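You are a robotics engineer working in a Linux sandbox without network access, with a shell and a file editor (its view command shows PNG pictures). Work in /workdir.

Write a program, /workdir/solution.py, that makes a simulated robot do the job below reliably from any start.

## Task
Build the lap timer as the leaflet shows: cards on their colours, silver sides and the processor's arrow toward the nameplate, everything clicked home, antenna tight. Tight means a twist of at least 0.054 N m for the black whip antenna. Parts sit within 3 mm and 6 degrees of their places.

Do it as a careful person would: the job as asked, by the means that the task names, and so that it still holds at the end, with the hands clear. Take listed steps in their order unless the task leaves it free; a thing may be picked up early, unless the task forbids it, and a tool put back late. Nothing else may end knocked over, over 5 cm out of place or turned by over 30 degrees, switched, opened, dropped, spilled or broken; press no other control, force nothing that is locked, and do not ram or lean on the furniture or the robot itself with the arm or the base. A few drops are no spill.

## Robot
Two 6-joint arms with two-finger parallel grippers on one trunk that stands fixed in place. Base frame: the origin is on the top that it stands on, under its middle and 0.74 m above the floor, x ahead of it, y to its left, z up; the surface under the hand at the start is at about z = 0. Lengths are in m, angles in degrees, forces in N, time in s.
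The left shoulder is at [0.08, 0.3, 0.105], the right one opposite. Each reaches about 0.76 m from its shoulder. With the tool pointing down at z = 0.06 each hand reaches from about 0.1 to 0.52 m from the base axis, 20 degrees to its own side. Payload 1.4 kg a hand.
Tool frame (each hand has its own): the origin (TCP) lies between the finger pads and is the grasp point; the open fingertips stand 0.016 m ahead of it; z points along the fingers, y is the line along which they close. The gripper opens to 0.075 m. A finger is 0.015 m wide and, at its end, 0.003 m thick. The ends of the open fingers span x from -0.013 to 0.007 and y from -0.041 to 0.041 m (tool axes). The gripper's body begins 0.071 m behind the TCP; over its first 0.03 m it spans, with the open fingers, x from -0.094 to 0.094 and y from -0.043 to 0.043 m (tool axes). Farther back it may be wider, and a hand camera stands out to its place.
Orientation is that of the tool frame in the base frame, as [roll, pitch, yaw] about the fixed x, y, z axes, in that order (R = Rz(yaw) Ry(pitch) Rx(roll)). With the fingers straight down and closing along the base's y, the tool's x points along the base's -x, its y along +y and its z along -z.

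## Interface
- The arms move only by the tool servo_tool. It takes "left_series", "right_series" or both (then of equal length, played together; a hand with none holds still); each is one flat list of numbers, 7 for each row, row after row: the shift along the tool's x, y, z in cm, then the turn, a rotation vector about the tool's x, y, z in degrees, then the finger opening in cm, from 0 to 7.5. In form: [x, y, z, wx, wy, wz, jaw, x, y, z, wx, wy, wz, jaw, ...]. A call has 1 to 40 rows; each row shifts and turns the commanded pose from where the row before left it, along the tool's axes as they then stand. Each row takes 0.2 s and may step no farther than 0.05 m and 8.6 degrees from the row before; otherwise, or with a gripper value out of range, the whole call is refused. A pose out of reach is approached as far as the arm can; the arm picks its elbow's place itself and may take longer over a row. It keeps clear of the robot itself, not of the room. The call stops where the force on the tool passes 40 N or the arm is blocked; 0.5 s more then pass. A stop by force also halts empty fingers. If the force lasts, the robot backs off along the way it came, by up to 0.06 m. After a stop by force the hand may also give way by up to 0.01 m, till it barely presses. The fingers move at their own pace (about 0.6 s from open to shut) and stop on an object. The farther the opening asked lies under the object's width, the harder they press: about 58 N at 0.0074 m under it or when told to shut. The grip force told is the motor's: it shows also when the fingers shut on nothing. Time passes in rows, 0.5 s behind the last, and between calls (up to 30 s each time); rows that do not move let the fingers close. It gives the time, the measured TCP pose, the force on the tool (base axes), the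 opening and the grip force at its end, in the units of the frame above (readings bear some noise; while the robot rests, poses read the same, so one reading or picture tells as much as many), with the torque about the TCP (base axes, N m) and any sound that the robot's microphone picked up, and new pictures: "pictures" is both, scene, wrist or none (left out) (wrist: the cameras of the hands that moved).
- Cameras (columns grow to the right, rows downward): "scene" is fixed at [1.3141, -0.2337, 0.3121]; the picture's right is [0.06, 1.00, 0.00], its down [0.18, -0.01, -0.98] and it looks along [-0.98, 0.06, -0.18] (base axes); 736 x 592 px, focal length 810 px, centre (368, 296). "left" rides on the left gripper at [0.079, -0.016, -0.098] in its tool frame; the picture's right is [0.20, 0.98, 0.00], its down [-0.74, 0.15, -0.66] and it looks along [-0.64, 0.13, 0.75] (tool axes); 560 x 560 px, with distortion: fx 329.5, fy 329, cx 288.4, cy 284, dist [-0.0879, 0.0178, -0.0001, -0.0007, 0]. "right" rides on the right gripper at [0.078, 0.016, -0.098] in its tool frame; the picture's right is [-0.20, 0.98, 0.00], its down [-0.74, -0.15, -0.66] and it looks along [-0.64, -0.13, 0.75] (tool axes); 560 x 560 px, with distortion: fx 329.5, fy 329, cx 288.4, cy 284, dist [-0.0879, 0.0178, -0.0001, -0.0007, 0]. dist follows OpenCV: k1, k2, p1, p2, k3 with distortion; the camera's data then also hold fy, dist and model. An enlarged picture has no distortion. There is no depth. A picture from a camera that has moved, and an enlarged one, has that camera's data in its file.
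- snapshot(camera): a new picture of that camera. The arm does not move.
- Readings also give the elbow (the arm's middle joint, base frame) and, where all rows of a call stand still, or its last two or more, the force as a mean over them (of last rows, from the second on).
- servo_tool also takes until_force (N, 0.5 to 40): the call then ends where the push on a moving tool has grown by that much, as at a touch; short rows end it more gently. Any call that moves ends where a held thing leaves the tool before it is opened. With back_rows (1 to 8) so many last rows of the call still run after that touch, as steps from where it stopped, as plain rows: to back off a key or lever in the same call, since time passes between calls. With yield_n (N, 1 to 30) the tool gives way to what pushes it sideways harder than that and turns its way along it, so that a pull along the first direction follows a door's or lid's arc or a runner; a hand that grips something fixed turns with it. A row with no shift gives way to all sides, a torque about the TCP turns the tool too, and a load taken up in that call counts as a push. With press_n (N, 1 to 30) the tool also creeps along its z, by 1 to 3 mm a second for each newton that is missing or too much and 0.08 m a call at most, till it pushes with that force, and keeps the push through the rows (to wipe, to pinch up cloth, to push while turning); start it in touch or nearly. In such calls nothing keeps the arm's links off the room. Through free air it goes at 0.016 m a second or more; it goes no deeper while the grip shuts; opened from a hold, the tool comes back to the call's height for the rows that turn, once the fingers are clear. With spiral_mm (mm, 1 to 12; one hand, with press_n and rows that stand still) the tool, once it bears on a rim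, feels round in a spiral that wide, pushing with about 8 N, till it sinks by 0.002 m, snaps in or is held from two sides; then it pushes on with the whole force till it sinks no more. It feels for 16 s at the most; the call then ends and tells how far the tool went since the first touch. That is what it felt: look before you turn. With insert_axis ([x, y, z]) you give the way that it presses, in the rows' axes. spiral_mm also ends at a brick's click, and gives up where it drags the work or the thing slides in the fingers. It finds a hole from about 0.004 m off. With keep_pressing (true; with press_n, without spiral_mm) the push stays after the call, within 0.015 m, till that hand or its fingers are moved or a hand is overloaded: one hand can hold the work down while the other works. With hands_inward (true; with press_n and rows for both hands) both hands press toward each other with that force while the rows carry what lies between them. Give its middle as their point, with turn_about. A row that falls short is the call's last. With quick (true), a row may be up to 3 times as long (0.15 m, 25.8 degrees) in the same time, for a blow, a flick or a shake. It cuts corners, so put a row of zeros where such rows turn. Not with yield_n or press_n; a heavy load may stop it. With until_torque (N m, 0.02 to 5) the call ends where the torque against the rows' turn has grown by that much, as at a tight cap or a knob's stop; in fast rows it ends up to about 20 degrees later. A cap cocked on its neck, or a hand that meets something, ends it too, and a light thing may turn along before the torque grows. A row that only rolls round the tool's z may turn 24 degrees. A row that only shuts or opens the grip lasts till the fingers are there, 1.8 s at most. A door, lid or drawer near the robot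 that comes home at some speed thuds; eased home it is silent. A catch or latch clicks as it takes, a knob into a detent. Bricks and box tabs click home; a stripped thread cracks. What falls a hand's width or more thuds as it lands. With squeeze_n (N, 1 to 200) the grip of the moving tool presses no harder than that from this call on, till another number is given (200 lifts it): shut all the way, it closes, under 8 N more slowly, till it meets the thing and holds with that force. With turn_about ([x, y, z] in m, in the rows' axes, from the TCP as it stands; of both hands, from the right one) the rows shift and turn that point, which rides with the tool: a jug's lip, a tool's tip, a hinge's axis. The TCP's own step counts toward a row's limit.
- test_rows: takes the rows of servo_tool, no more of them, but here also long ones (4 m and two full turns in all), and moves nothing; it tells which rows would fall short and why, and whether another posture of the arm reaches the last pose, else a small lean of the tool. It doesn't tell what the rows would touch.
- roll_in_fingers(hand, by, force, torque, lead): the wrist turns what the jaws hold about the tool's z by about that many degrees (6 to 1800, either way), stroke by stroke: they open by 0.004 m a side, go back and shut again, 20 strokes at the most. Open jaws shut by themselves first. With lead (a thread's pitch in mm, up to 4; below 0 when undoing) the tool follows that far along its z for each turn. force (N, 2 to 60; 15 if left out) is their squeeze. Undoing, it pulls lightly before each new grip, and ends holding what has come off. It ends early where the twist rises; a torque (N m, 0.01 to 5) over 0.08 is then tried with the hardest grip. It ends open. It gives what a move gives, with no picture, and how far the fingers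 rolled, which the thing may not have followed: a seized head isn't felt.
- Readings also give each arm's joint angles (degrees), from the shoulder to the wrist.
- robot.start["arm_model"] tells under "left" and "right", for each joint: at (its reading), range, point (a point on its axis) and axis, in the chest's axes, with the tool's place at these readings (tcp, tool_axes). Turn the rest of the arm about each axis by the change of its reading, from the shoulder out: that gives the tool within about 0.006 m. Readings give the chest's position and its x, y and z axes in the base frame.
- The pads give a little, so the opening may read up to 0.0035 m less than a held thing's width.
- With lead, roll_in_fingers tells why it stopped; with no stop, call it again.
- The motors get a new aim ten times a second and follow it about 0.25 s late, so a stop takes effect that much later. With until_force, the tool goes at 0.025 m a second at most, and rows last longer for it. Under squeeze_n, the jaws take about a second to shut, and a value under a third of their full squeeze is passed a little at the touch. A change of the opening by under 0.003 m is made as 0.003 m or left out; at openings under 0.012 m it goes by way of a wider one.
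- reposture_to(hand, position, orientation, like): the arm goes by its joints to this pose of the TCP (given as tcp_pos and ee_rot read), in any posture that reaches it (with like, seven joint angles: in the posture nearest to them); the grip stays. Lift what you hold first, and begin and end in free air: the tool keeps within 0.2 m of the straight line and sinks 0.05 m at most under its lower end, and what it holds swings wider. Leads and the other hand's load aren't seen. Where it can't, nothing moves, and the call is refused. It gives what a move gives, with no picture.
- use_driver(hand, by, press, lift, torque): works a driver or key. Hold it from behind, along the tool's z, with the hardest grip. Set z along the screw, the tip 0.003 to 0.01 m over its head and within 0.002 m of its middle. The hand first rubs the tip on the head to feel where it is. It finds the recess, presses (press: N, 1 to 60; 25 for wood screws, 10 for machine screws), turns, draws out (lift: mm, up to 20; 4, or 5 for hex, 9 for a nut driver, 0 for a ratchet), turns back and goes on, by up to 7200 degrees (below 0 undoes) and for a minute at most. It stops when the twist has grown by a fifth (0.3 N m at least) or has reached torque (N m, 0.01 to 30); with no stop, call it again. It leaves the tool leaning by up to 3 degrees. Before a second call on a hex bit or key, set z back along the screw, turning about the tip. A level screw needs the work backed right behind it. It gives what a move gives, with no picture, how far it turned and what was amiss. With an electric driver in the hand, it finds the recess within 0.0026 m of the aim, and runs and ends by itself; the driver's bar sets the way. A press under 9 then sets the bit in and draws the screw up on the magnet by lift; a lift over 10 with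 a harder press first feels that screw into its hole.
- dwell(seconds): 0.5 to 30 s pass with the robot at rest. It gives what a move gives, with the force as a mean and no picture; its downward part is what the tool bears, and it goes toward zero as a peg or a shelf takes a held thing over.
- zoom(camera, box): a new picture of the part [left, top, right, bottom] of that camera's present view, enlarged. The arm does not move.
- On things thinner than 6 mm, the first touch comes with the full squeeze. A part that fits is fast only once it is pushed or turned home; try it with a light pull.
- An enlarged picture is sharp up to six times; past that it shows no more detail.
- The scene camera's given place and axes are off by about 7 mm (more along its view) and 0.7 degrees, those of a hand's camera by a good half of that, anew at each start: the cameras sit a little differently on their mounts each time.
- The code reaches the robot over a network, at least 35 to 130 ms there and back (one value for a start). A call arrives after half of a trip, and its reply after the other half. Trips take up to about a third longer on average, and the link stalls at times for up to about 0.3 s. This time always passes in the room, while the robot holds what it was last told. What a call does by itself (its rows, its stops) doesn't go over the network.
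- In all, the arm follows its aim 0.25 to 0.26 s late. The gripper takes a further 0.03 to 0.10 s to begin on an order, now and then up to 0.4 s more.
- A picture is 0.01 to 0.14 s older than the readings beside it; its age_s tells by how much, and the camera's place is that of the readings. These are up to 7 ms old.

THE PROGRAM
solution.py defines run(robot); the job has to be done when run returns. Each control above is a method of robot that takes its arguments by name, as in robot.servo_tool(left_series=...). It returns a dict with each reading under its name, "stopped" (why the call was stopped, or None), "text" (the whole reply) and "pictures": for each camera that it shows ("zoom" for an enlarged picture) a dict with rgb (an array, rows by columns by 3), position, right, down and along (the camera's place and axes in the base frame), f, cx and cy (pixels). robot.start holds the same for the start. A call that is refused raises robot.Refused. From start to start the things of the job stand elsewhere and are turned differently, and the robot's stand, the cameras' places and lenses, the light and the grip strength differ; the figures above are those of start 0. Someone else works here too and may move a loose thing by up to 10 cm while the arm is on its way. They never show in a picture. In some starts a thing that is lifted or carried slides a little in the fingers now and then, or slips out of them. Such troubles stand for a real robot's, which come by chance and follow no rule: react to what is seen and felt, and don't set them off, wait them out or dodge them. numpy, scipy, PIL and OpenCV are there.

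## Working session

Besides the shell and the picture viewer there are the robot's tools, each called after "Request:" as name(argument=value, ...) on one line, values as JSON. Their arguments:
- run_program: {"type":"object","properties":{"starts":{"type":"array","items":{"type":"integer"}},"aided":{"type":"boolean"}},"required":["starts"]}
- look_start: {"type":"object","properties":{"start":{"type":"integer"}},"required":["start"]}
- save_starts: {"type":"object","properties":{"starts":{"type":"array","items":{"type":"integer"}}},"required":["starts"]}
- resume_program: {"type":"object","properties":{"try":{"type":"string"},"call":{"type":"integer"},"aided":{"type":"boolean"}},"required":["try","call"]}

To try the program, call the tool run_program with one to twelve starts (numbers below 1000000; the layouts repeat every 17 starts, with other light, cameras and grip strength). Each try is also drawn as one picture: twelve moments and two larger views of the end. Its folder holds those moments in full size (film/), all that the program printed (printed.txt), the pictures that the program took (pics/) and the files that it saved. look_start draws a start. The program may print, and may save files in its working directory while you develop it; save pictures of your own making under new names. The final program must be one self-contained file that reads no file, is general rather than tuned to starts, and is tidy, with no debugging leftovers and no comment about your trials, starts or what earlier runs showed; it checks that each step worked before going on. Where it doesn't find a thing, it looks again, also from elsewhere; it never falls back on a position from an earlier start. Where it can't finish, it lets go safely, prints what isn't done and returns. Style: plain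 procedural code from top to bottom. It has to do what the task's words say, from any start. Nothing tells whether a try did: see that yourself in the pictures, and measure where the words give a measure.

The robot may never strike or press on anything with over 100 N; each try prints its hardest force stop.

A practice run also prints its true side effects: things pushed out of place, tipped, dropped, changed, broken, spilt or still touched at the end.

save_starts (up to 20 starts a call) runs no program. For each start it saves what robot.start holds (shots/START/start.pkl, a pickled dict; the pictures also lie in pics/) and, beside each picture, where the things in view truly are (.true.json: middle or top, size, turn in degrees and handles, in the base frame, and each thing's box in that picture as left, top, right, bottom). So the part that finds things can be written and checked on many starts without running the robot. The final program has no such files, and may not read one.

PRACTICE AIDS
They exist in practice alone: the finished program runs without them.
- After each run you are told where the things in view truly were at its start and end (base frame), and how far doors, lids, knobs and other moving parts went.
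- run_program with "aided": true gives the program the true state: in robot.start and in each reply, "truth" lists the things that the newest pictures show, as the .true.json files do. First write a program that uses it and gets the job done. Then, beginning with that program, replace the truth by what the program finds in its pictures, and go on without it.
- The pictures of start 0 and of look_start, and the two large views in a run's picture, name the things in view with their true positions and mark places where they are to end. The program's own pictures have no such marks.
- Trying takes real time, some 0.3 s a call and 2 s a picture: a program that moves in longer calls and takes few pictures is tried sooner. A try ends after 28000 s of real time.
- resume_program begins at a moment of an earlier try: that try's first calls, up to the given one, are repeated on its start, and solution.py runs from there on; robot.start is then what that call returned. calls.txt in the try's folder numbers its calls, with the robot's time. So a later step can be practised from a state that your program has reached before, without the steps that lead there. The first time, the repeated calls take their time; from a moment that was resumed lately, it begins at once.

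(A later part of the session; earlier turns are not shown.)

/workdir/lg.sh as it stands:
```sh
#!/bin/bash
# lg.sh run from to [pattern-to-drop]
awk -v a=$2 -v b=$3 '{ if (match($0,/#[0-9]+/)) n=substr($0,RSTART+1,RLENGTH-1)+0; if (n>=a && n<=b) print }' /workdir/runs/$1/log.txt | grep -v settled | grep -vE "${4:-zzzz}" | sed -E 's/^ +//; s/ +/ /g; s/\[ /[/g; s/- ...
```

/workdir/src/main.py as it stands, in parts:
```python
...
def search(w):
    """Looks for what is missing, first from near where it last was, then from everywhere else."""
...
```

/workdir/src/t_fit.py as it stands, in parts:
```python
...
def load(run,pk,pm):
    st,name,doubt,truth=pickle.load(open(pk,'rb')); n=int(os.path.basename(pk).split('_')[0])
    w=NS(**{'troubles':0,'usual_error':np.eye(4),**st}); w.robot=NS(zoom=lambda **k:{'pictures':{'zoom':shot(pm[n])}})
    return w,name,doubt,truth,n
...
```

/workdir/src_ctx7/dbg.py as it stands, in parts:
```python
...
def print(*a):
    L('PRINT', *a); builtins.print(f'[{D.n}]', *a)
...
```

```bash
cd /workdir; ./lg.sh 032_start52 319 352 '^>(back|let|travel)' | cut -c1-170; echo; ./lg.sh 032_start57 284 315 '^>(back|let|travel)' | cut -c1-170; cd src; python3 t_fit.py one 032_start62 308 310 312
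```

```text
#319 look processor d2 dr0.15 q 0.88 OK [0.5 0.1 -0.3 -0.1 0.5 -0.1] | inbase est [26.2 0 34 ] true [25.6 -0.2 34 ] yaw -0.1/0.0 tilt 0.5/0
PRINT The processor is home.
>move_part ('cover', True) @319
>pull_cover 
>travel (735,-152,102 h102 s124) 
#320 t368 3r [-28.3 -1.9 -62.6 11.3 -4.1 -5 ] j0 -> (382,-283,141 h-103 s151) g0.0 F[-1.3 0.7 -3.3] Mz0.03 sl28 
#321 t374 27r [-186 26.9 254.5 4.9 -23.8 143 ] j0 -> (737,-161,113 h103 s125) g0.0 F[-16 -1.7 -2.2] Mz0.06 sl16 
#322 t375 2r [3.9 -5.3 5.2 0.2 -0.1 -0.3] j0 -> (739,-156,111 h104 s125) g0.0 F[-0.2 -1 1.1] Mz0.01 sl16 
#323 look cover d5 dr1.00 q 0.93 OK [-10.1 7.3 -8.5 1 0.7 -1.5] | err [0 10 0] yaw -179.6 tilt 0.0/0
#324 t377 6r [-9.6 -19.9 46.1 0.7 -1.2 -0.4] j0 -> (763,-158,63 h103 s126) g0.0 F[5.1 1.3 -1.3] Mz-0.04 sl-7 
#325 look cover d5 dr0.84 q 0.44 0.71 OK [9.9 8.8 -29.7 1.7 -1.4 0.3] | err [-4.3 8.8 0 ] yaw -179.2 tilt 0.0/0
#326 t380 8r [-2.8 -29.9 11.9 1.7 -0.6 -0.4] j0 -> (765,-157,57 h103 s124) g0.0 F[-11.1 -0.6 0.1] Mz0.05 sl7 
#327 t388 40r [-1.7 -64.7 -38 4 -0.3 -0.3] j0 -> (708,-173,56 h102 s124) g0.0 F[-3 0.1 0.6] Mz0.01 sl32 
#328 t390 4r [-0.3 15.8 -12.2 0 0 0 ] j0 -> (703,-174,58 h102 s127) g0.0 F[11.8 1.6 1.6] Mz-0.02 sl32 
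#329 look cover d20 dr0.90 q 0.27 0.91 OK [-4.3 2.7 29.4 -1.6 1.7 0.4] | err [4.9 8.8 22.4] yaw -178.9 tilt 1.8/0
>move_part ('cover', True) @329
>pull_cover 
PRINT cover: the cover is out of reach
>let_go 
#330 t392 1r [0 0 0 0 0 0] j14 -> (706,-174,63 h102 s126) g13.8 F[4.1 1.1 1.3] Mz-0.06 sl32 
#331 t393 4r [0 -1 -18 0 0 0] j14 -> (689,-176,64 h102 s128) g13.9 F[3.6 1 0.6] Mz-0.01 sl32 
#332 t394 3r [-0.2 8.8 -19.3 0 0 0 ] j14 -> (671,-178,66 h102 s131) g14.0 F[3.5 0.5 -0.7] Mz0.00 sl33 
>move_part ('cover', True) @332
>pull_cover 
PRINT cover: the cover is out of reach
>let_go 
#333 t395 1r [0 0 0 0 0 0] j28 -> (672,-179,71 h102 s130) g28.1 F[2.4 0.2 -0.2] Mz-0.02 sl33 
#334 t397 4r [0 -1 -18 0 0 0] j28 -> (659,-184,78 h102 s131) g28.1 F[3.7 1.8 0.5] Mz-0.10 sl33 
#335 t398 3r [-0.3 8.4 -19.9 0 0 0 ] j28 -> (649,-187,97 h102 s131) g28.1 F[2.4 0.3 0.5] Mz-0.03 sl34 
>move_part ('cover', True) @335
>pull_cover 
PRINT cover: the cover is out of reach
>let_go 
#336 t399 1r [0 0 0 0 0 0] j42 -> (647,-187,96 h103 s132) g42.0 F[0.8 1.1 -0.1] Mz-0.01 sl34 
#337 t400 4r [0 -1 -18 0 0 0] j42 -> (635,-189,108 h102 s131) g42.0 F[2.9 1.5 -1.8] Mz-0.08 sl34 
#338 t402 3r [-0.3 8.3 -19.9 0 0 0 ] j42 -> (625,-190,128 h102 s131) g42.0 F[2.9 0.3 -0.1] Mz-0.04 sl34 
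>move_part ('cover', True) @338
>pull_cover 
PRINT cover: the cover is out of reach
>search @338
>travel (386,-148,300 h-155 s135) 
#339 t405 15r [110.7 51.4 -266.3 -3.2 10.6 -98.3] j0 -> (399,-153,297 h-154 s137) g0.0 F[2.5 1.1 2.2] Mz-0.06 sl23 
#340 t406 2r [0.3 2.4 -0.6 0.3 -0.2 0.1] j0 -> (397,-152,298 h-154 s137) g0.0 F[-2.3 -2.1 -3.7] Mz-0.04 sl22 
#341 look leaflet d4 dr1.00 q 0.79 OK [1.2 -2.8 -1 -0.2 -0.3 -0.4] | err [-16 5 -0.5] yaw 1.0 tilt 0.0/0
#343 find cover q 0.90 0.32 0.31 0.34 FOUND (733,-155,0 h160 s0) | err [-4.7 10.9 0 ] yaw -179.1 tilt 0.0/0
>move_part ('cover', True) @343
>pull_cover 
>travel (663,-170,102 h102 s124) 
#344 t411 15r [-124.7 -76 321.3 -1 -13.4 98.6] j0 -> (672,-173,103 h103 s126) g0.0 F[0.2 0 1.4] Mz0.04 sl32 
#345 t412 2r [-3.8 -3.2 4.1 0.3 0.2 0.1] j0 -> (674,-177,96 h103 s126) g0.0 F[-3.8 0.5 0.1] Mz-0.06 sl32 
#346 look cover d5 dr1.00 q 0.94 OK [-1.5 7 -1 -0.2 0.8 -0.7] | err [-5.4 8.3 0 ] yaw -179.5 tilt 0.0/0
#347 t414 4r [-5.3 -10.6 33.4 -1.1 -0.5 -0.1] j0 -> (694,-178,65 h103 s126) g0.0 F[-2.6 0.6 0.1] Mz-0.04 sl32 
#348 look cover d5 dr0.76 q 0.89 OK [-0.6 0.3 0.2 0.1 0 0.2] | err [-5.2 8.1 0 ] yaw -179.4 tilt 0.0/0
#349 t415 3r [-0.3 -3.6 4.6 -0.1 -0.4 -0.3] j0 -> (696,-178,61 h103 s125) g0.0 F[-3.8 0.2 -0.3] Mz0.01 sl32 
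#350 t423 37r [-0.4 -22.6 -55.9 0.1 -0.4 -0.1] j0 -> (640,-189,78 h102 s126) g0.0 F[0.2 0.8 -0.5] Mz0.01 sl33 
#351 look cover d20 dr0.73 q 0.95 OK [7.6 1.6 -0.2 0.1 0 1.6] | err [-5.5 9.5 0 ] yaw -178.7 tilt 0.0/0
>move_part ('cover', True) @351
>plan_move cover 
grasp [7.9 0 68.1] lean 52 z[-7.9 0 -6.1] w13 -> table (499,-92,0 h166 s0)
>grip cover 
>travel (643,-151,95 h161 s128) 
#352 t425 2r [-0.8 49.1 -34 -6 -0.4 -0.4] j29 -> (640,-190,138 h102 s120) g29.0 F[2.5 1 0.3] Mz-0.06 sl33 

#284 look processor d2 dr0.15 q 0.85 OK [0.8 0.2 -0.6 0 0.3 -0.1] | inbase est [26.2 0 33.8] true [26 0.4 34 ] yaw -0.1/0.0 tilt 0.3/0
PRINT The processor is home.
>move_part ('cover', True) @284
>pull_cover 
>travel (677,15,100 h117 s121) 
#285 t314 3r [-24.3 2.5 -62.5 -11.8 2.8 4.7] j0 -> (372,-262,140 h84 s158) g0.0 F[3.6 1.9 0.3] Mz-0.02 sl14 
#286 t317 11r [250.9 275.7 158.9 -49 35.4 -19.4] j0 -> (676,13,109 h117 s122) g0.0 F[-3.1 -0.1 1.7] Mz-0.06 sl26 
#287 t318 2r [1.9 -4.7 6.1 0.2 0.1 -0.2] j0 -> (678,19,103 h118 s122) g0.0 F[4.9 2.5 0.1] Mz-0.03 sl24 
#288 look cover d5 dr1.00 q 0.70 0.92 OK [17.3 6.8 -1 1.3 -0.4 -2.5] | err [-6.1 -1.9 0 ] yaw -179.8 tilt 0.0/0
#289 t320 6r [-5.2 -4.3 50.9 -1 0 1.1] j0 -> (711,32,78 h117 s121) g0.0 F[3.2 1.9 -2.3] Mz0.02 sl-9 
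#290 look cover d5 dr0.80 q 0.23 0.91 OK [-5.5 -4 -14.9 -0.7 1.3 -0.2] | err [-8 -3.3 0 ] yaw -179.9 tilt 0.0/0
#291 t322 7r [-2.4 -21.8 13.8 1.7 0.1 0.8] j0 -> (716,33,62 h117 s120) g0.0 F[2.2 0.8 1 ] Mz0.00 sl-7 
#292 t331 40r [-1.7 -40.3 -51.5 2.7 -0.2 0 ] j0 -> (661,3,62 h117 s124) g0.0 F[-2.9 -1.1 -1 ] Mz-0.02 sl30 
#293 t332 2r [0.1 8.4 -5.4 0 0 0 ] j0 -> (659,2,63 h117 s125) g0.0 F[-3.4 0 -2.2] Mz-0.08 sl30 
#294 look cover d20 dr0.92 q 0.92 OK [4.7 -3 15.5 0.6 -1.4 -1.1] | err [-1.3 -2.7 11.6] yaw -180.0 tilt 1.2/0
>move_part ('cover', True) @294
>pull_cover 
PRINT cover: the cover is out of reach
>let_go 
#295 t333 1r [0 0 0 0 0 0] j14 -> (662,3,68 h117 s124) g13.9 F[0 0.7 -0.6] Mz0.03 sl30 
#296 t334 4r [0.1 -0.5 -18 0 0 0 ] j14 -> (646,-4,72 h117 s125) g13.9 F[3.4 1.4 -0.5] Mz-0.03 sl30 
#297 t336 3r [0.3 9.4 -18.9 0 0 0 ] j14 -> (636,-8,91 h117 s126) g13.9 F[3.9 1.6 -0.6] Mz0.02 sl30 
>move_part ('cover', True) @297
>pull_cover 
PRINT cover: the cover is out of reach
>let_go 
#298 t337 1r [0 0 0 0 0 0] j28 -> (635,-10,88 h117 s126) g28.1 F[3 0.7 0.2] Mz-0.01 sl30 
#299 t338 4r [0.1 -0.5 -18 0 0 0 ] j28 -> (622,-16,99 h117 s126) g28.1 F[2.7 1.2 -0.8] Mz-0.02 sl31 
#300 t339 3r [0.3 9.3 -19.1 0 0 0 ] j28 -> (616,-20,120 h117 s126) g28.1 F[2.3 0.9 -0.3] Mz0.02 sl31 
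>move_part ('cover', True) @300
>pull_cover 
PRINT cover: the cover is out of reach
>let_go 
#301 t340 1r [0 0 0 0 0 0] j42 -> (616,-21,120 h117 s126) g42.0 F[2.1 1.1 0 ] Mz-0.05 sl31 
#302 t342 4r [0.1 -0.5 -18 0 0 0 ] j42 -> (601,-28,127 h117 s126) g42.0 F[2.6 1.4 0.3] Mz-0.02 sl31 
#303 t343 3r [0.3 9.3 -19.1 0 0 0 ] j42 -> (593,-32,148 h117 s126) g42.0 F[2 1 -0.1] Mz-0.05 sl31 
>move_part ('cover', True) @303
>pull_cover 
PRINT cover: the cover is out of reach
>search @303
>travel (386,-148,300 h-155 s135) 
#304 t346 15r [34.7 -33.1 -272.7 7.9 5.9 -89.9] j0 -> (392,-156,299 h-155 s137) g0.0 F[-1.8 -0.3 -4.9] Mz-0.06 sl22 
#305 t348 2r [0.1 3.8 1 -0.3 -0.5 -0.2] j0 -> (390,-151,298 h-154 s136) g0.0 F[2.5 -0.4 1.8] Mz0.05 sl24 
#306 look leaflet d4 dr1.00 q 0.73 0.74 OK [3.4 4.8 4.7 0.6 -0.3 -0.8] | err [-3.2 -2.4 -0.5] yaw -0.1 tilt 0.0/0
#308 find cover q 0.92 0.91 0.34 0.28 FOUND (718,31,0 h-6 s0) | err [0 -0.9 0 ] yaw -180.0 tilt 0.0/0
>move_part ('cover', True) @308
>pull_cover 
>travel (654,-1,102 h117 s124) 
#309 t352 15r [-61.4 25.3 358 -7.5 -6.2 89.2] j0 -> (658,2,104 h117 s126) g0.0 F[-9.1 -4.1 -1.1] Mz0.01 sl32 
#310 t354 2r [-2.6 -0.2 2.7 -0.1 0 0.6] j0 -> (660,0,102 h117 s125) g0.0 F[-3.4 -0.6 0.5] Mz-0.04 sl31 
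#311 look cover d5 dr1.00 q 0.94 OK [0.2 -1.4 0.2 1.1 -0.7 -0.3] | err [-0.4 -1.9 0 ] yaw 179.8 tilt 0.0/0
#312 t355 5r [-2.1 -12 35.8 -1.1 0.1 0.3] j0 -> (680,10,74 h117 s124) g0.0 F[-3.7 -1 0.2] Mz0.00 sl25 
#313 look cover d5 dr0.77 q 0.88 OK [-0.5 1 -0.2 -0.2 0 0.2] | err [-0.6 -1.3 0 ] yaw 180.0 tilt 0.0/0
#314 t357 3r [0.1 -7.7 5.4 0 0.1 -0.1] j0 -> (682,10,69 h117 s124) g0.0 F[1.2 -0.3 0.7] Mz-0.02 sl26 
#315 t365 39r [-0.1 -25.6 -56 0.6 0.1 -0.1] j0 -> (629,-18,76 h117 s125) g0.0 F[-1 1 -1.6] Mz-0.01 sl31 
308 log stick parts stand True [0.82] [ 0.5 -0.1  0.5  0.   0.   0. ] [nan nan nan 0.4]
310 log stick parts stand True [0.68, 0.68] [ 0.3 -1.2  0.6  0.1 -0.  -0.2] [nan nan nan 0.4]
312 log stick parts stand True [0.56, 0.56, 0.58, 0.23, 0.11, 0.68, 0.32] [ -1.9   0.7  -4.   -2.6 -17.8  -3.8] [ nan  nan  nan 17.6]
```

View /workdir/pics/m.png

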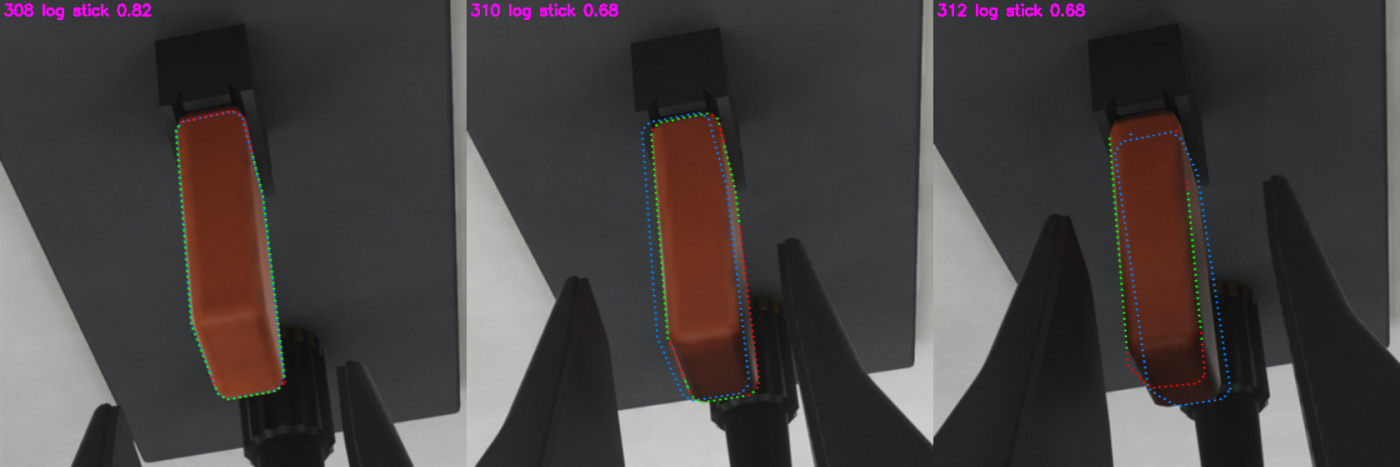

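```bash
cd /workdir; ./lg.sh 032_start52 256 286 '^>(back|let|travel)' | cut -c1-175; echo; ./lg.sh 032_start52 400 421 '^>(back|let|travel)' | cut -c1-175;  grep -n "look leaflet\|^ *grasp\|^ *slide \|PRINT" runs/032_start58/log.txt | cut -c1-170 | head -32
```

```text
#256 t286 2r [17.7 2.4 -34.3 -4.7 -2.6 -2.6] j0 -> (372,-46,102 h143 s153) g35.0 F[4.2 0.7 0.6] Mz0.03 sl4 
#257 t294 33r [40.5 -178.4 -127.5 5 -20.4 -116.8] j0 -> (379,-275,147 h-107 s155) g35.0 F[0.7 0.8 -0.9] Mz-0.05 sl18 
#258 t295 2r [13 -3.3 29.8 -4.8 2 1.7] j0 -> (382,-276,117 h-109 s157) g35.0 F[1.8 0.1 1.3] Mz-0.06 sl18 
#259 t296 2r [0.4 -0.8 1.9 -0.1 0 0.3] j0 -> (384,-276,115 h-109 s157) g35.0 F[-0.7 0.1 0.2] Mz-0.02 sl19 
#260 look base d5 dr1.00 q 0.74 0.74 OK [2.1 -2.5 -6.4 -0.4 -0.5 -0.4] | err [-2.8 5.2 -0.1] yaw 0.8 tilt 0.0/0
#261 look processor d2 dr0.15 q 0.89 OK [0 0 0 0 0 0] | inbase est [24.3 1 97.5] true [23.1 0.9 98 ] yaw 0.7/1.0 tilt 0.3/0
#262 t298 5r [9.3 -1.8 26.7 0.3 -0.3 0.6] j0 -> (385,-275,87 h-109 s157) g35.0 F[0.4 0.1 0.4] Mz0.04 sl25 
#263 look base d1 dr0.27 q 0.75 OK [0.2 0.1 0.6 -0.1 -0.2 -0.2] | err [-2.8 5.2 -0.1] yaw 0.7 tilt 0.0/0
#263 look processor d2 dr0.15 q 0.88 OK [0 0 0 0 0 0] | inbase est [25.4 -0.5 69 ] true [23.8 -0.9 70 ] yaw 0.3/0.0 tilt 0.4/0
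#264 t300 4r [7 0 18 0.2 -0.4 0.2] j0 -> (384,-275,67 h-110 s157) g35.0 F[1.1 -0.3 0 ] Mz0.03 sl30 
#265 look base d1 dr0.24 q 0.77 OK [-0.2 -0.4 -0.2 0.1 -0.1 -0.1] | err [-2.7 5.1 -0.1] yaw 0.7 tilt 0.0/0
#265 look processor d2 dr0.15 q 0.87 OK [0 0 0 0 0 0] | inbase est [25.4 0.7 48.8] true [24.3 0.3 50 ] yaw 0.3/0.0 tilt 0.3/0
#266 t302 2r [1.1 -0.8 3.9 0 -0.3 0.3] j0 -> (387,-275,62 h-110 s157) g35.0 F[0 0.9 0.2] Mz0.00 sl32 
#267 look base d1 dr0.18 q 0.78 OK [0.2 0.1 -0.1 0 -0.1 0.1] | err [-2.8 5.1 -0.1] yaw 0.7 tilt 0.0/0
#267 look processor d2 dr0.15 q 0.86 OK [0 0 0 0 0 0] | inbase est [26.2 -1.4 44.5] true [25 -1.5 46 ] yaw -0.3/0.0 tilt 0.3/0
#268 t303 2r [0.6 1.2 0.6 -0.4 -0.2 -0.2] j0 -> (385,-274,61 h-110 s157) g35.0 F[-1.8 0.3 -0.2] Mz-0.05 sl32 
#269 look base d1 dr0.17 q 0.75 0.75 OK [-0.2 0.1 0.3 0 0 0.1] | err [-2.8 5.1 -0.1] yaw 0.8 tilt 0.0/0
#269 look processor d2 dr0.15 q 0.82 OK [0 0 0 0 0 0] | inbase est [26.6 0 43.2] true [25.6 -0.2 44 ] yaw -0.2/0.0 tilt 0.2/0
#270 t305 2r [0.7 0.1 0.1 0.1 0.1 -0.2] j0 -> (385,-275,61 h-110 s157) g35.0 F[1.9 0.3 -0.1] Mz0.02 sl32 
#271 look base d1 dr0.15 q 0.76 OK [0.2 0.1 0.1 0 -0.1 0 ] | err [-2.9 5.1 -0.1] yaw 0.8 tilt 0.0/0
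#271 look processor d2 dr0.15 q 0.88 OK [-0.7 -0.1 0.4 0 0.7 -0.1] | inbase est [25.3 -0.6 43.5] true [24.7 -0.6 44 ] yaw -0.3/0.0 tilt 0.8/0
#272 t306 2r [-0.1 0.5 1 0 -0.8 -0.3] j0 -> (384,-275,59 h-110 s156) g35.0 F[1.8 -0.2 1.2] Mz-0.03 sl32 
#273 look base d1 dr0.18 q 0.73 0.73 OK [-0.1 -0.2 0.1 0 0.2 0 ] | err [-2.8 5.2 -0.1] yaw 0.8 tilt 0.0/0
#273 look processor d2 dr0.15 q 0.85 OK [0 0 0 0 0 0] | inbase est [25.4 1.4 40.9] true [24.9 1.6 42 ] yaw 0.2/1.0 tilt 0.3/1
#274 t308 2r [-1.3 -1.2 -1.6 0.4 -0.1 0.1] j0 -> (384,-274,60 h-110 s156) g35.0 F[1.4 -0.2 -0.2] Mz0.00 sl32 
#275 look base d1 dr0.16 q 0.71 0.71 OK [0.2 0.1 0 0 0.1 0 ] | err [-2.8 5.3 -0.1] yaw 0.8 tilt 0.0/0
#275 look processor d2 dr0.15 q 0.86 OK [0 0 0 0 0 0] | inbase est [25.7 0.9 42.1] true [25.3 0.7 43 ] yaw -0.1/0.0 tilt 0.1/1
#276 t310 4r [2.2 -1.1 5.8 0 0.1 -0.2] j0 -> (386,-273,57 h-109 s156) g35.0 F[-4.7 -0.1 -1 ] Mz0.10 sl33 
#277 look base d1 dr0.17 q 0.72 0.72 OK [0.3 0.2 -0.3 0.2 0.2 0 ] | err [-2.7 5.5 -0.1] yaw 0.8 tilt 0.0/0
#277 look processor d2 dr0.15 q 0.84 OK [0 0 0 0 0 0] | inbase est [26.1 -0.6 39.7] true [25.6 -0.2 41 ] yaw -0.1/0.0 tilt 0.6/1
>press_home processor 
#278 t313 8r [0 0 0 0 0 0] j0 {'press_n': 4} -> (386,-273,52 h-109 s156) g35.0 F[0.2 -0.4 4.8] Mz0.02 sl35 
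#279 t315 8r [0 0 0 0 0 0] j0 {'press_n': 10} -> (386,-273,51 h-109 s155) g35.0 F[0.1 -0.9 9.7] Mz0.04 sl36 
#280 t317 8r [0 0 0 0 0 0] j0 {'press_n': 16} -> (386,-273,51 h-109 s155) g35.0 F[-0.4 -2.6 16.3] Mz0.11 sl37 
#281 t320 8r [0 0 0 0 0 0] j0 {'press_n': 22} -> (385,-273,50 h-109 s155) g35.0 F[-1.8 -0.8 22.4] Mz0.13 sl37 
#282 t322 8r [0 0 0 0 0 0] j0 {'press_n': 27} -> (385,-273,48 h-109 s155) g35.0 F[-4.9 -2.3 26.2] Mz0.18 sl38 
#283 t324 8r [0 0 0 0 0 0] j0 {'press_n': 30} -> (384,-273,47 h-110 s155) g35.0 F[-4.9 -3.2 30.1] Mz0.19 sl39 
#284 t326 8r [0 0 0 0 0 0] j0 {'press_n': 30} -> (383,-273,46 h-110 s155) g35.0 F[-5.9 -2.6 30.4] Mz0.19 sl39 
#285 t328 8r [0 0 0 0 0 0] j0 {'press_n': 1} -> (385,-273,52 h-110 s155) g35.0 F[-3.9 -0.2 7.8] Mz0.01 sl37 
PRINT processor: the processor has not clicked
#286 t330 5r [-8.5 0.1 -18.1 0 0 0 ] j0 -> (385,-272,56 h-110 s155) g35.0 F[-3.9 -1 -1.5] Mz-0.03 sl34 
>move_part ('processor', True) @286
>plan_move processor 
grasp [-4 6.2 28.5] lean 23 z[3.9 0 -9.2] w36 -> base (26,0,24 h0 s0)
>put processor 
>travel (381,-270,110 h-110 s157) 

#400 look base d1 dr0.26 q 0.83 OK [1.1 0.8 0.2 0.1 0 0.2] | err [-5.7 8.2 -0.1] yaw 0.6 tilt 0.0/0
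#400 look cover d2 dr0.15 q 0.79 OK [0 0 0 0 0 0] | inbase est [-25.5 -1.2 82.5] true [-26.2 -1 83 ] yaw -179.9/0.0 tilt 0.7/0
#401 t483 3r [1.7 0.8 14.5 0.4 -0.5 -0.1] j0 -> (376,-319,103 h-109 s164) g13.5 F[-0.4 -0.1 -2.6] Mz0.01 sl17 
#402 look base d1 dr0.21 q 0.85 OK [-0.4 -0.2 -0.1 0 -0.1 -0.2] | err [-5.7 8 -0.1] yaw 0.5 tilt 0.0/0
#402 look cover d2 dr0.15 q 0.76 OK [0 0 0 0 0 0] | inbase est [-24.3 -0.1 68.8] true [-24.7 0.6 69 ] yaw -179.9/0.0 tilt 0.3/0
#403 t484 2r [0.4 -0.1 5.9 0.1 -0.3 0 ] j0 -> (376,-317,98 h-109 s164) g13.5 F[1.6 0.2 -1.5] Mz0.02 sl19 
#404 look base d1 dr0.18 q 0.84 OK [-0.2 -0.2 -0.1 0 0 0 ] | err [-5.6 7.9 -0.1] yaw 0.6 tilt 0.0/0
#404 look cover d2 dr0.15 q 0.78 OK [0 0 0 0 0 0] | inbase est [-22.4 0.7 63.4] true [-22.8 1.3 64 ] yaw -180.0/0.0 tilt 0.2/0
#405 t486 2r [0.9 -0.7 1.1 0.1 0.2 0 ] j0 -> (377,-318,96 h-109 s164) g13.5 F[1.3 -1.3 -0.2] Mz0.03 sl19 
#406 look base d1 dr0.17 q 0.82 OK [0.1 0.1 -0.2 0 0.1 0.1] | err [-5.6 8 -0.1] yaw 0.6 tilt 0.0/0
#406 look cover d2 dr0.15 q 0.81 OK [0 0 0 0 0 0] | inbase est [-22.7 -0.8 61.9] true [-23.1 -0.9 62 ] yaw 179.9/0.0 tilt 0.3/0
#407 t488 2r [0.5 0.6 0.8 -0.3 0.1 0 ] j0 -> (375,-317,95 h-109 s164) g13.5 F[-2 0.2 -3 ] Mz0.02 sl19 
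#408 look base d1 dr0.17 q 0.81 OK [0.2 0.1 0.4 0 0 0 ] | err [-5.6 8.1 -0.1] yaw 0.6 tilt 0.0/0
#408 look cover d2 dr0.15 q 0.76 OK [0 0 0 0 0 0] | inbase est [-23.3 1.3 60.6] true [-24.1 1.9 61 ] yaw 179.9/0.0 tilt 0.1/0
#409 t489 2r [-0.4 -1.2 -0.4 0.1 0 -0.1] j0 -> (376,-318,95 h-109 s164) g13.5 F[3.6 -0.2 0.9] Mz-0.03 sl19 
#410 look base d1 dr0.16 q 0.82 OK [-0.4 -0.5 -0.1 0 -0.1 -0.1] | err [-5.5 7.8 -0.1] yaw 0.6 tilt 0.0/0
#410 look cover d2 dr0.15 q 0.81 OK [0 0 0 0 0 0] | inbase est [-22.7 -0.2 61.1] true [-23.4 0 62 ] yaw 179.8/0.0 tilt 0.1/0
#411 t491 4r [2.1 -0.1 6.7 0 0.1 -0.2] j0 -> (377,-317,89 h-109 s164) g13.5 F[1.2 0.7 0 ] Mz-0.03 sl21 
#412 look base d1 dr0.18 q 0.82 OK [0.5 0.4 -0.3 0 0 0.1] | err [-5.6 8.1 -0.1] yaw 0.7 tilt 0.0/0
#412 look cover d2 dr0.15 q 0.74 0.74 OK [0 0 0 0 0 0] | inbase est [-22.5 -0.7 55.5] true [-23.1 -0.9 56 ] yaw 179.9/0.0 tilt 0.1/0
>press_home cover 
#413 t494 8r [0 0 0 0 0 0] j0 {'press_n': 4} -> (376,-317,86 h-109 s164) g13.5 F[2.4 -0.4 4.4] Mz0.05 sl22 
#414 t496 8r [0 0 0 0 0 0] j0 {'press_n': 10} -> (375,-318,85 h-109 s164) g13.5 F[1.4 -0.3 10.4] Mz0.02 sl23 
#415 t498 8r [0 0 0 0 0 0] j0 {'press_n': 16} -> (375,-317,85 h-109 s164) g13.5 F[1.5 -0.4 15.2] Mz0.10 sl24 
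#416 t501 8r [0 0 0 0 0 0] j0 {'press_n': 22} -> (375,-316,84 h-109 s164) g13.6 F[0.2 -1.2 22.3] Mz0.15 sl25 
#417 t503 8r [0 0 0 0 0 0] j0 {'press_n': 27} -> (375,-317,84 h-108 s164) g13.8 F[0.5 -0.5 25.9] Mz0.14 sl25 
#418 t505 8r [0 0 0 0 0 0] j0 {'press_n': 30} -> (373,-316,80 h-109 s164) g13.8 F[-0.2 -1.2 28.6] Mz0.22 sl26 
#419 t507 8r [0 0 0 0 0 0] j0 {'press_n': 30} -> (373,-317,79 h-109 s164) g13.8 F[-0.8 -1.3 30.2] Mz0.22 sl26 
#420 t509 8r [0 0 0 0 0 0] j0 {'press_n': 1} -> (376,-317,85 h-109 s164) g13.8 F[-3.6 -1.2 6.7] Mz0.00 sl24 
PRINT cover: the cover has not clicked
#421 t511 5r [-5.6 0.1 -19.2 0 0 0 ] j0 -> (376,-317,89 h-109 s164) g13.6 F[-2.4 -0.5 -2.3] Mz-0.02 sl21 
>move_part ('cover', False) @421
>plan_move cover 
grasp [1 -0.1 70.4] lean 15 z[-2.6 0 -9.7] w13 -> table (477,-113,0 h158 s0)
>put cover 
>travel (476,-112,100 h158 s165) 
32:  #31 look leaflet d4 dr0.15 q 0.68 0.68 OK [-1.1 -2.7  0.7 -0.  -0.1 -0.9] | err [13.9 -0.4 -0.5] yaw -2.2 tilt 0.0/0
37:  #36 look leaflet d4 dr0.15 q 0.68 0.67 OK [ 0.  -1.2 -0.2  0.   0.1 -0.1] | err [14.4 -1.4 -0.5] yaw -2.3 tilt 0.0/0
42:  #41 look leaflet d4 dr0.15 q 0.64 0.64 0.63 0.63 0.63 0.64 0.61 OK [ 1.   2.6  1.1  0.1 -0.1  1. ] | err [14.8  0.5 -0.5] yaw -1.3 tilt 0.0/0
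53:    slide 31 (753,-90,0 h44 s0) (333,-350,0 h14 s0)
56:      grasp [-2.6  0.  71.7] lean 15 z[ 2.6  0.  -9.7] w13 -> table (227,157,0 h110 s0)
64:PRINT red card: the cover is not where it was
78:    slide 30 (753,-91,0 h44 s0) (333,-291,0 h14 s0)
81:      grasp [-1.3  0.  71.9] lean 8 z[ 1.3  0.  -9.9] w13 -> table (231,123,0 h99 s0)
99:      grasp [-0.1 -0.5 72.2] lean 7 z[ 1.2  0.  -9.9] w13 -> table (241,121,0 h103 s0)
117:    slide 28 (753,-91,0 h44 s0) (333,-291,0 h14 s0)
166:    slide 5 (413,-329,0 h15 s0) (333,-289,0 h15 s0)
195:    grasp [-0.  0. 40.] lean 0 z[  0.   0. -10.] w8 -> base (-70,19,24 h0 s0)
217:    grasp [ 0.2 -0.3 39.3] lean 0 z[  0.  -0. -10.] w8 -> base (-70,19,24 h0 s0)
255:PRINT The red card is home.
258:    grasp [-1.3  0.  39.9] lean 8 z[ 1.3  0.  -9.9] w8 -> base (-24,19,24 h0 s0)
279:    grasp [-0.1 -0.1 39.4] lean 8 z[ 1.3 -0.  -9.9] w8 -> base (-24,19,24 h0 s0)
314:PRINT The blue card is home.
317:    grasp [-1.3  0.  39.9] lean 8 z[ 1.3  0.  -9.9] w8 -> base (-24,-19,24 h0 s0)
339:    grasp [-1.  -0.2 39.7] lean 8 z[ 1.4 -0.  -9.9] w8 -> base (-24,-19,24 h0 s0)
377:PRINT The yellow card is home.
380:    grasp [-0.  0. 40.] lean 0 z[  0.   0. -10.] w8 -> base (-70,-19,24 h0 s0)
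400:    grasp [-0.8 -0.1 40.4] lean 1 z[  0.1  -0.  -10. ] w8 -> base (-70,-19,24 h0 s0)
436:PRINT The green card is home.
439:    grasp [ 0.   5.3 22.9] lean 8 z[-0.  -1.3 -9.9] w30 -> base (26,0,24 h0 s0)
460:    grasp [ 0.2  6.3 20.8] lean 8 z[-0.  -1.4 -9.9] w30 -> base (26,0,24 h0 s0)
497:PRINT The processor is home.
500:    grasp [-1.3  0.  71.9] lean 8 z[ 1.3  0.  -9.9] w13 -> base (-23,0,16 h0 s0)
525:    grasp [-1.9 -0.5 73.9] lean 7 z[ 1.2  0.1 -9.9] w13 -> base (-23,0,16 h0 s0)
562:PRINT The cover is home.
565:    grasp [-1.3  0.  48.9] lean 8 z[ 1.3  0.  -9.9] w9 -> base (81,-26,18 h0 s0)
586:    grasp [-0.4 -0.4 48.7] lean 7 z[ 1.2  0.  -9.9] w9 -> base (81,-26,18 h0 s0)
619:PRINT The log stick is home.
```

```bash
cd /workdir; cat > src/t_click.py <<'E'
import re,glob,sys
for f in sorted(sum((glob.glob(f'/workdir/runs/{a}*/log.txt') for a in sys.argv[1:]),[])):
    out=[];name=None;lean=''
    for l in open(f):
        m=re.search(r'grasp .* lean (\d+) z\[.*\] w(\d+) -> base',l)
        if m: lean=f'L{m[1]}w{m[2]}'
        m=re.search(r'>press_home (\S+)',l)
        if m: name=m[1][:3]; done=False
        m=re.search(r"'press_n': (\d+)",l)
        if m and name and not done:
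            if 'snap' in l: out.append(f"{name}{lean if name in('pro','cov','log') else ''}:{m[1]}"); done=True
            elif m[1]=='1': out.append(f'{name}{lean}:FAIL'); done=True
    print(f.split('/')[-2][4:],*out)
E
python3 src/t_click.py 029 032; ./lg.sh 032_start58 75 112 | cut -c1-150 | grep -v "^>\(close\|let\)"
```

```text
start34 red:10 blu:10 yel:16 gre:10 proL9w36:22 covL15w13:22 logL7w9:16
start35 red:10 blu:10 yel:16 gre:10 proL23w36:16 covL23w13:16 logL7w9:22
start36 red:10 blu:22 yel:10 gre:16 proL1w36:16 covL15w55:27 logL7w9:16
start37 red:10 blu:10 yel:16 gre:16 proL1w36:22 covL7w13:22 logL24w9:22
start38 red:16 blu:22 yel:22 gre:16 proL15w30:16 covL7w13:16 logL0w18:16
start39 red:10 blu:16 yel:16 gre:10 proL23w30:22 covL14w13:16 logL8w9:16
start40 red:10 blu:10 yel:10 gre:10 proL15w36:22 covL15w13:16 logL8w9:22
start43 red:10 blu:16 yel:10 gre:10 proL7w36:22 covL14w13:22 logL7w9:22
start44 red:16 red:16 blu:10 yel:16 gre:16 proL8w30:16 covL23w13:16 logL7w9:22
start45 red:10 blu:10 yel:10 gre:10 proL7w36:16 covL8w13:16 logL23w9:22
start46 red:10 bluL7w8:FAIL blu:10 yel:16 gre:10 proL15w30:22 covL8w13:30 logL7w9:16
start50 red:10 blu:10 yel:10 gre:10
start51 red:16 blu:10 yel:16 gre:10 proL7w30:22 covL8w13:16 logL8w9:16
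start52 red:10 blu:10 yel:22 gre:10 proL22w36:FAIL proL23w36:22 covL15w13:FAIL covL30w13:22 logL8w9:22
start53 red:10 blu:16 yel:22 gre:10 proL7w36:22 covL22w13:16 logL7w9:16
start54 red:10 blu:10 yel:16 gre:16 proL7w30:22 covL8w13:22 logL21w9:16
start55 red:10 blu:16 yel:22 gre:16 proL7w30:22 covL15w13:22 logL0w18:16
start56 red:10 blu:16 yel:22 gre:10 proL8w30:16 covL7w13:22 logL8w9:16
start57 red:10 blu:10 yel:10 gre:16 proL21w36:22 covL15w13:22 logL6w9:16
start58 red:16 blu:10 yel:10 gre:16 proL8w30:22 covL7w13:22 logL7w9:16
start59 red:16 blu:10 yel:16 gre:10 proL9w30:16 covL30w13:16 logL9w9:16
start62 red:10 blu:10 yel:16 gre:10 proL8w36:16 covL7w13:27
start63 red:16 blu:16 yel:10 gre:16 proL14w36:16 covL7w13:30 logL15w9:16
start67 red:16 blu:10 yel:10 gre:10 proL7w30:22 covL8w13:22 logL7w9:22
#75 t80 2r [-7.5 0.9 -41.1 4.2 -4.2 -0.9] j0 -> (476,-289,142 h-130 s165) g13.2 F[-5.3 1.2 -4.8] Mz-0.07 sl13 
#76 t84 17r [-230.6 366.9 -117 -11.3 -21.7 -49 ] j0 -> (178,-25,278 h-73 s149) g13.2 F[2.9 3.6 4.2] Mz0.12 sl9 
#77 t87 12r [-54.1 -65.9 218.2 -11 15.4 2.7] j0 -> (235,120,109 h-78 s167) g13.2 F[-4.6 -10.2 -5.4] Mz-0.04 sl11 
#78 t88 2r [5 0.1 2.8 -0.4 0.4 0.3] j0 -> (237,116,101 h-78 s167) g13.2 F[0.4 4.2 -0.5] Mz0.02 sl12 
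#79 look cover d2 dr1.00 q 0.78 OK [0 0 0 0 0 0] | inbase est [-216.6 510.7 61.1] true [-217.1 488.6 57 ] yaw 58.4/-122.0 tilt 2.7/1
#80 t90 4r [5.3 -0.1 14.9 -1.3 2.3 0.2] j0 -> (238,115,93 h-79 s169) g13.2 F[-4.2 -9.6 -3.9] Mz-0.04 sl12 
#81 t93 10r [3.7 0.9 25.3 -0.8 1.1 0.1] j0 -> (236,115,79 h-78 s169) g13.2 F[-0.6 -1.6 2.8] Mz-0.02 sl14 
#82 t94 4r [-2.2 0.2 -11.5 0 0 0 ] j0 -> (237,116,80 h-79 s170) g13.2 F[-0.9 -4.6 -1.6] Mz0.02 sl13 
#83 t95 1r [0 0 0 0 0 0] j27 -> (237,116,80 h-79 s169) g27.2 F[-1.3 -4 -0.6] Mz-0.01 sl12 
#84 t97 4r [-1.1 0.3 -17.8 0.9 -1.2 -0.2] j27 -> (237,113,90 h-79 s170) g27.2 F[0 -0.9 -1.7] Mz0.02 sl11 
#85 t98 3r [-2.9 0.3 -23.4 1.7 -2.5 -0.4] j27 -> (237,111,116 h-78 s167) g27.2 F[-0.5 0.2 -0.6] Mz0.03 sl11 
#86 look cover d5 dr1.00 q 0.87 OK [5.7 0.1 5.1 0.9 -1.3 0.1] | err [-4.7 15.8 0 ] yaw 179.6 tilt 0.0/0
>bring_base @86
>plan_slide 
slide 28 (753,-91,0 h44 s0) (333,-291,0 h14 s0)
>slide_base 
>grip base 
>travel (658,-156,65 h-136 s128) 
#87 t101 3r [22.6 23.6 -70.6 2.1 -3.4 -0.4] j26 -> (220,69,180 h-78 s163) g27.2 F[3.8 8.9 4 ] Mz0.00 sl9 
#88 t105 16r [95.4 -466.5 -31.1 30.1 -42.2 45.4] j26 -> (607,-163,148 h-135 s120) g27.2 F[-3.4 0.3 0.5] Mz-0.04 sl52 
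#89 t106 3r [50.7 -27.9 68.1 -1.1 3.5 2.5] j26 -> (648,-159,67 h-140 s123) g27.2 F[-2.5 -0.1 0.6] Mz0.01 sl42 
#90 t107 2r [-1.8 -0.2 -0.1 -0.1 0.1 -0.5] j26 -> (650,-158,70 h-139 s123) g27.2 F[-3.8 -0.6 0.3] Mz-0.05 sl40 
#91 look base d5 dr1.00 q 0.16 0.69 OK [2 2.8 12.8 -1.9 0 1.2] | err [7.3 -4.4 -0.1] yaw -0.3 tilt 0.0/0
#92 t108 3r [-5.9 2.1 16.6 0.1 0.2 -2.4] j26 -> (661,-146,66 h-135 s123) g27.2 F[3.6 -0.5 0.2] Mz0.03 sl36 
#93 look base d1 dr0.25 q 0.77 OK [2.2 1.8 1.1 0 0.1 0.1] | err [7.4 -3.6 -0.1] yaw -0.3 tilt 0.0/0
#94 t110 5r [-0.2 2 24.3 -0.2 0.2 -0.1] j26 -> (673,-130,54 h-134 s123) g27.2 F[-4.3 -0.5 -0.1] Mz0.06 sl30 
#95 look base d1 dr0.25 q 0.79 OK [-0.3 0.2 -0.2 0 0 0.1] | err [7.4 -3.7 -0.1] yaw -0.2 tilt 0.0/0
#96 t112 2r [0.1 0.7 0.9 -0.3 0.1 0.5] j26 -> (673,-130,53 h-135 s123) g27.2 F[-4.2 -0.9 -0.2] Mz0.06 sl30 
#97 look base d1 dr0.16 q 0.75 OK [-0.1 -0.2 0 0 0 0 ] | err [7.4 -3.8 -0.1] yaw -0.2 tilt 0.0/0
#98 t113 1r [0 0 0 0 0 0] j0 -> (674,-129,54 h-135 s123) g9.2 F[-1.4 -0.4 0 ] Mz-0.04 sl28 
#99 t115 5r [0.3 -29.1 -1.7 0.6 -0.1 0.3] j0 -> (684,-139,53 h-136 s124) g9.2 F[-9.6 0.3 0.5] Mz-0.01 sl17 
#100 t116 6r [7.7 -29.1 -14.2 2.5 -0.8 0 ] j0 -> (690,-153,53 h-134 s122) g9.2 F[2.5 4.3 2.2] Mz0.13 sl18 
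#101 t118 6r [12.1 -29.2 -21.2 2.9 0.8 0.6] j0 -> (693,-177,54 h-134 s122) g9.2 F[6.3 3.5 -0.4] Mz0.44 sl18 
#102 t120 6r [19.3 -9.3 -31.2 2.2 1.3 0.7] j0 -> (679,-213,54 h-135 s122) g9.2 F[8 3.5 -0.8] Mz0.24 sl32 
#103 t122 5r [15.1 4.2 -24.8 -0.6 1 0.2] j0 -> (659,-237,53 h-136 s124) g9.2 F[3.9 3.6 -1.9] Mz0.21 sl40 
#104 t123 5r [13.2 6.4 -22.7 -1.7 -0.7 -0.5] j0 -> (636,-258,53 h-136 s124) g9.2 F[4.9 3.4 -2.1] Mz0.04 sl49 
#105 t125 4r [11.5 5 -20.3 -1.5 -1.1 -0.4] j0 -> (616,-275,52 h-136 s124) g9.2 F[5.2 2.3 -3.2] Mz0.06 sl48 
#106 t126 5r [12.1 2.3 -22.3 -0.8 -0.7 -0.3] j0 -> (595,-293,53 h-136 s123) g9.2 F[5.3 2.3 -2.8] Mz0.03 sl45 
#107 t128 5r [12 -0.7 -22.6 0 -0.4 -0.1] j0 -> (574,-312,52 h-136 s124) g9.2 F[5.7 1.2 -4.1] Mz0.06 sl43 
#108 t130 5r [11.8 -2.4 -22.9 0.5 -0.6 -0.3] j0 -> (556,-330,52 h-136 s123) g9.2 F[3.7 1.3 -4.3] Mz0.15 sl41 
#109 t131 5r [12.9 -3.3 -25.1 0.7 -0.5 -0.6] j0 -> (536,-352,52 h-136 s123) g9.2 F[4 1.2 -4.5] Mz0.14 sl39 
#110 t133 6r [-5.6 23.5 5.8 11.2 0 7.7] j0 -> (521,-329,53 h-151 s124) g9.2 F[3.7 0.6 -0.9] Mz0.29 sl51 
#111 t134 3r [5.2 7.3 -9.9 1.2 -0.8 -0.4] j0 -> (510,-330,53 h-151 s123) g9.2 F[3.4 -0.7 -3.7] Mz0.26 sl52 
#112 t136 5r [14.1 -5.4 -24.6 -0.6 -0.3 -0.3] j0 -> (488,-348,53 h-152 s123) g9.2 F[4.7 0.7 -3 ] Mz0.13 sl49 
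```

```bash
cd /workdir; cat > src/t_when.py <<'E'
import sys,glob,pickle,os
run,name=sys.argv[1],sys.argv[2]; last=None
for pk in sorted(glob.glob(f'/workdir/runs/{run}/st/*.pkl'),key=lambda f:int(os.path.basename(f).split('_')[0])):
    t=pickle.load(open(pk,'rb'))[3].get(name)
    k=t and (t['centre'],t['yaw'],t['tilt'])
    if k!=last: print(os.path.basename(pk),k); last=k
E
cd src; python3 t_when.py 032_start58 leaflet;  python3 t_when.py 032_start58 'clear cover' | head; grep -h "look leaflet\|find leaflet" ../runs/032_*/log.txt | sed -E 's/.*err//' | awk 'NR%3==0' | head -30
```

```text
6_fbase.pkl ([0.507, 0.192, 0.133], 9.0, 0)
86_cover.pkl ([0.515, 0.196, 0.133], 8.0, 0)
360_cover.pkl ([0.516, 0.196, 0.133], 8.0, 0)
362_cover.pkl ([0.517, 0.196, 0.133], 8.0, 0)
6_fbase.pkl ([0.496, -0.211, 0.035], -129.0, 0)
53_cover.pkl ([0.478, -0.288, 0.035], -129.0, 0)
74_cover.pkl ([0.478, -0.288, 0.066], -129.0, 0)
79_cover.pkl ([0.246, 0.107, 0.057], -77.0, 1)
86_cover.pkl ([0.246, 0.107, 0.035], -77.0, 0)
370_cover.pkl ([0.247, 0.108, 0.061], -77.0, 1)
375_base.pkl ([0.306, -0.286, 0.114], -165.0, 1)
378_cover.pkl ([0.306, -0.284, 0.087], -164.0, 0)
380_cover.pkl ([0.306, -0.283, 0.069], -163.0, 0)
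382_base.pkl ([0.306, -0.283, 0.064], -163.0, 1)
 [ 4.7  4.2 -0.5] yaw -1.4 tilt 0.0/0
  #12 find leaflet q 0.00 0.00 0.08 0.06 
 [-15.1   3.8  -0.5] yaw 1.9 tilt 0.0/0
  #9 find leaflet q 0.00 0.08 0.08 0.08 
 [-11.3   6.9  -0.5] yaw 1.5 tilt 0.0/0
 [ 6.3 -3.1 -0.5] yaw -1.6 tilt 0.0/0
  #10 find leaflet q 0.07 0.00 0.06 0.08 
 [-10.8   1.2  -0.5] yaw 1.1 tilt 0.0/0
 [-26.8  29.3  -0.5] yaw 4.0 tilt 0.0/0
 [-25.1  28.4  -0.5] yaw 3.8 tilt 0.0/0
 [ 0.8 -0.4 -0.5] yaw 0.1 tilt 0.0/0
 [-3.2 -2.4 -0.5] yaw -0.1 tilt 0.0/0
 [13.9 -0.4 -0.5] yaw -2.2 tilt 0.0/0
  #11 find leaflet q 0.07 0.00 0.07 0.04 
 [ 25.7 -19.8  -0.5] yaw -3.0 tilt 0.0/0
 [-4.9 10.1 -0.5] yaw 0.5 tilt 0.0/0
  #18 find leaflet q 0.04 0.09 0.08 0.08 
 [-10.   -4.8  -0.5] yaw 0.9 tilt 0.0/0
 [-18.9   7.9  -0.5] yaw 3.3 tilt 0.0/0
 [-17.7   8.   -0.5] yaw 3.0 tilt 0.0/0
```

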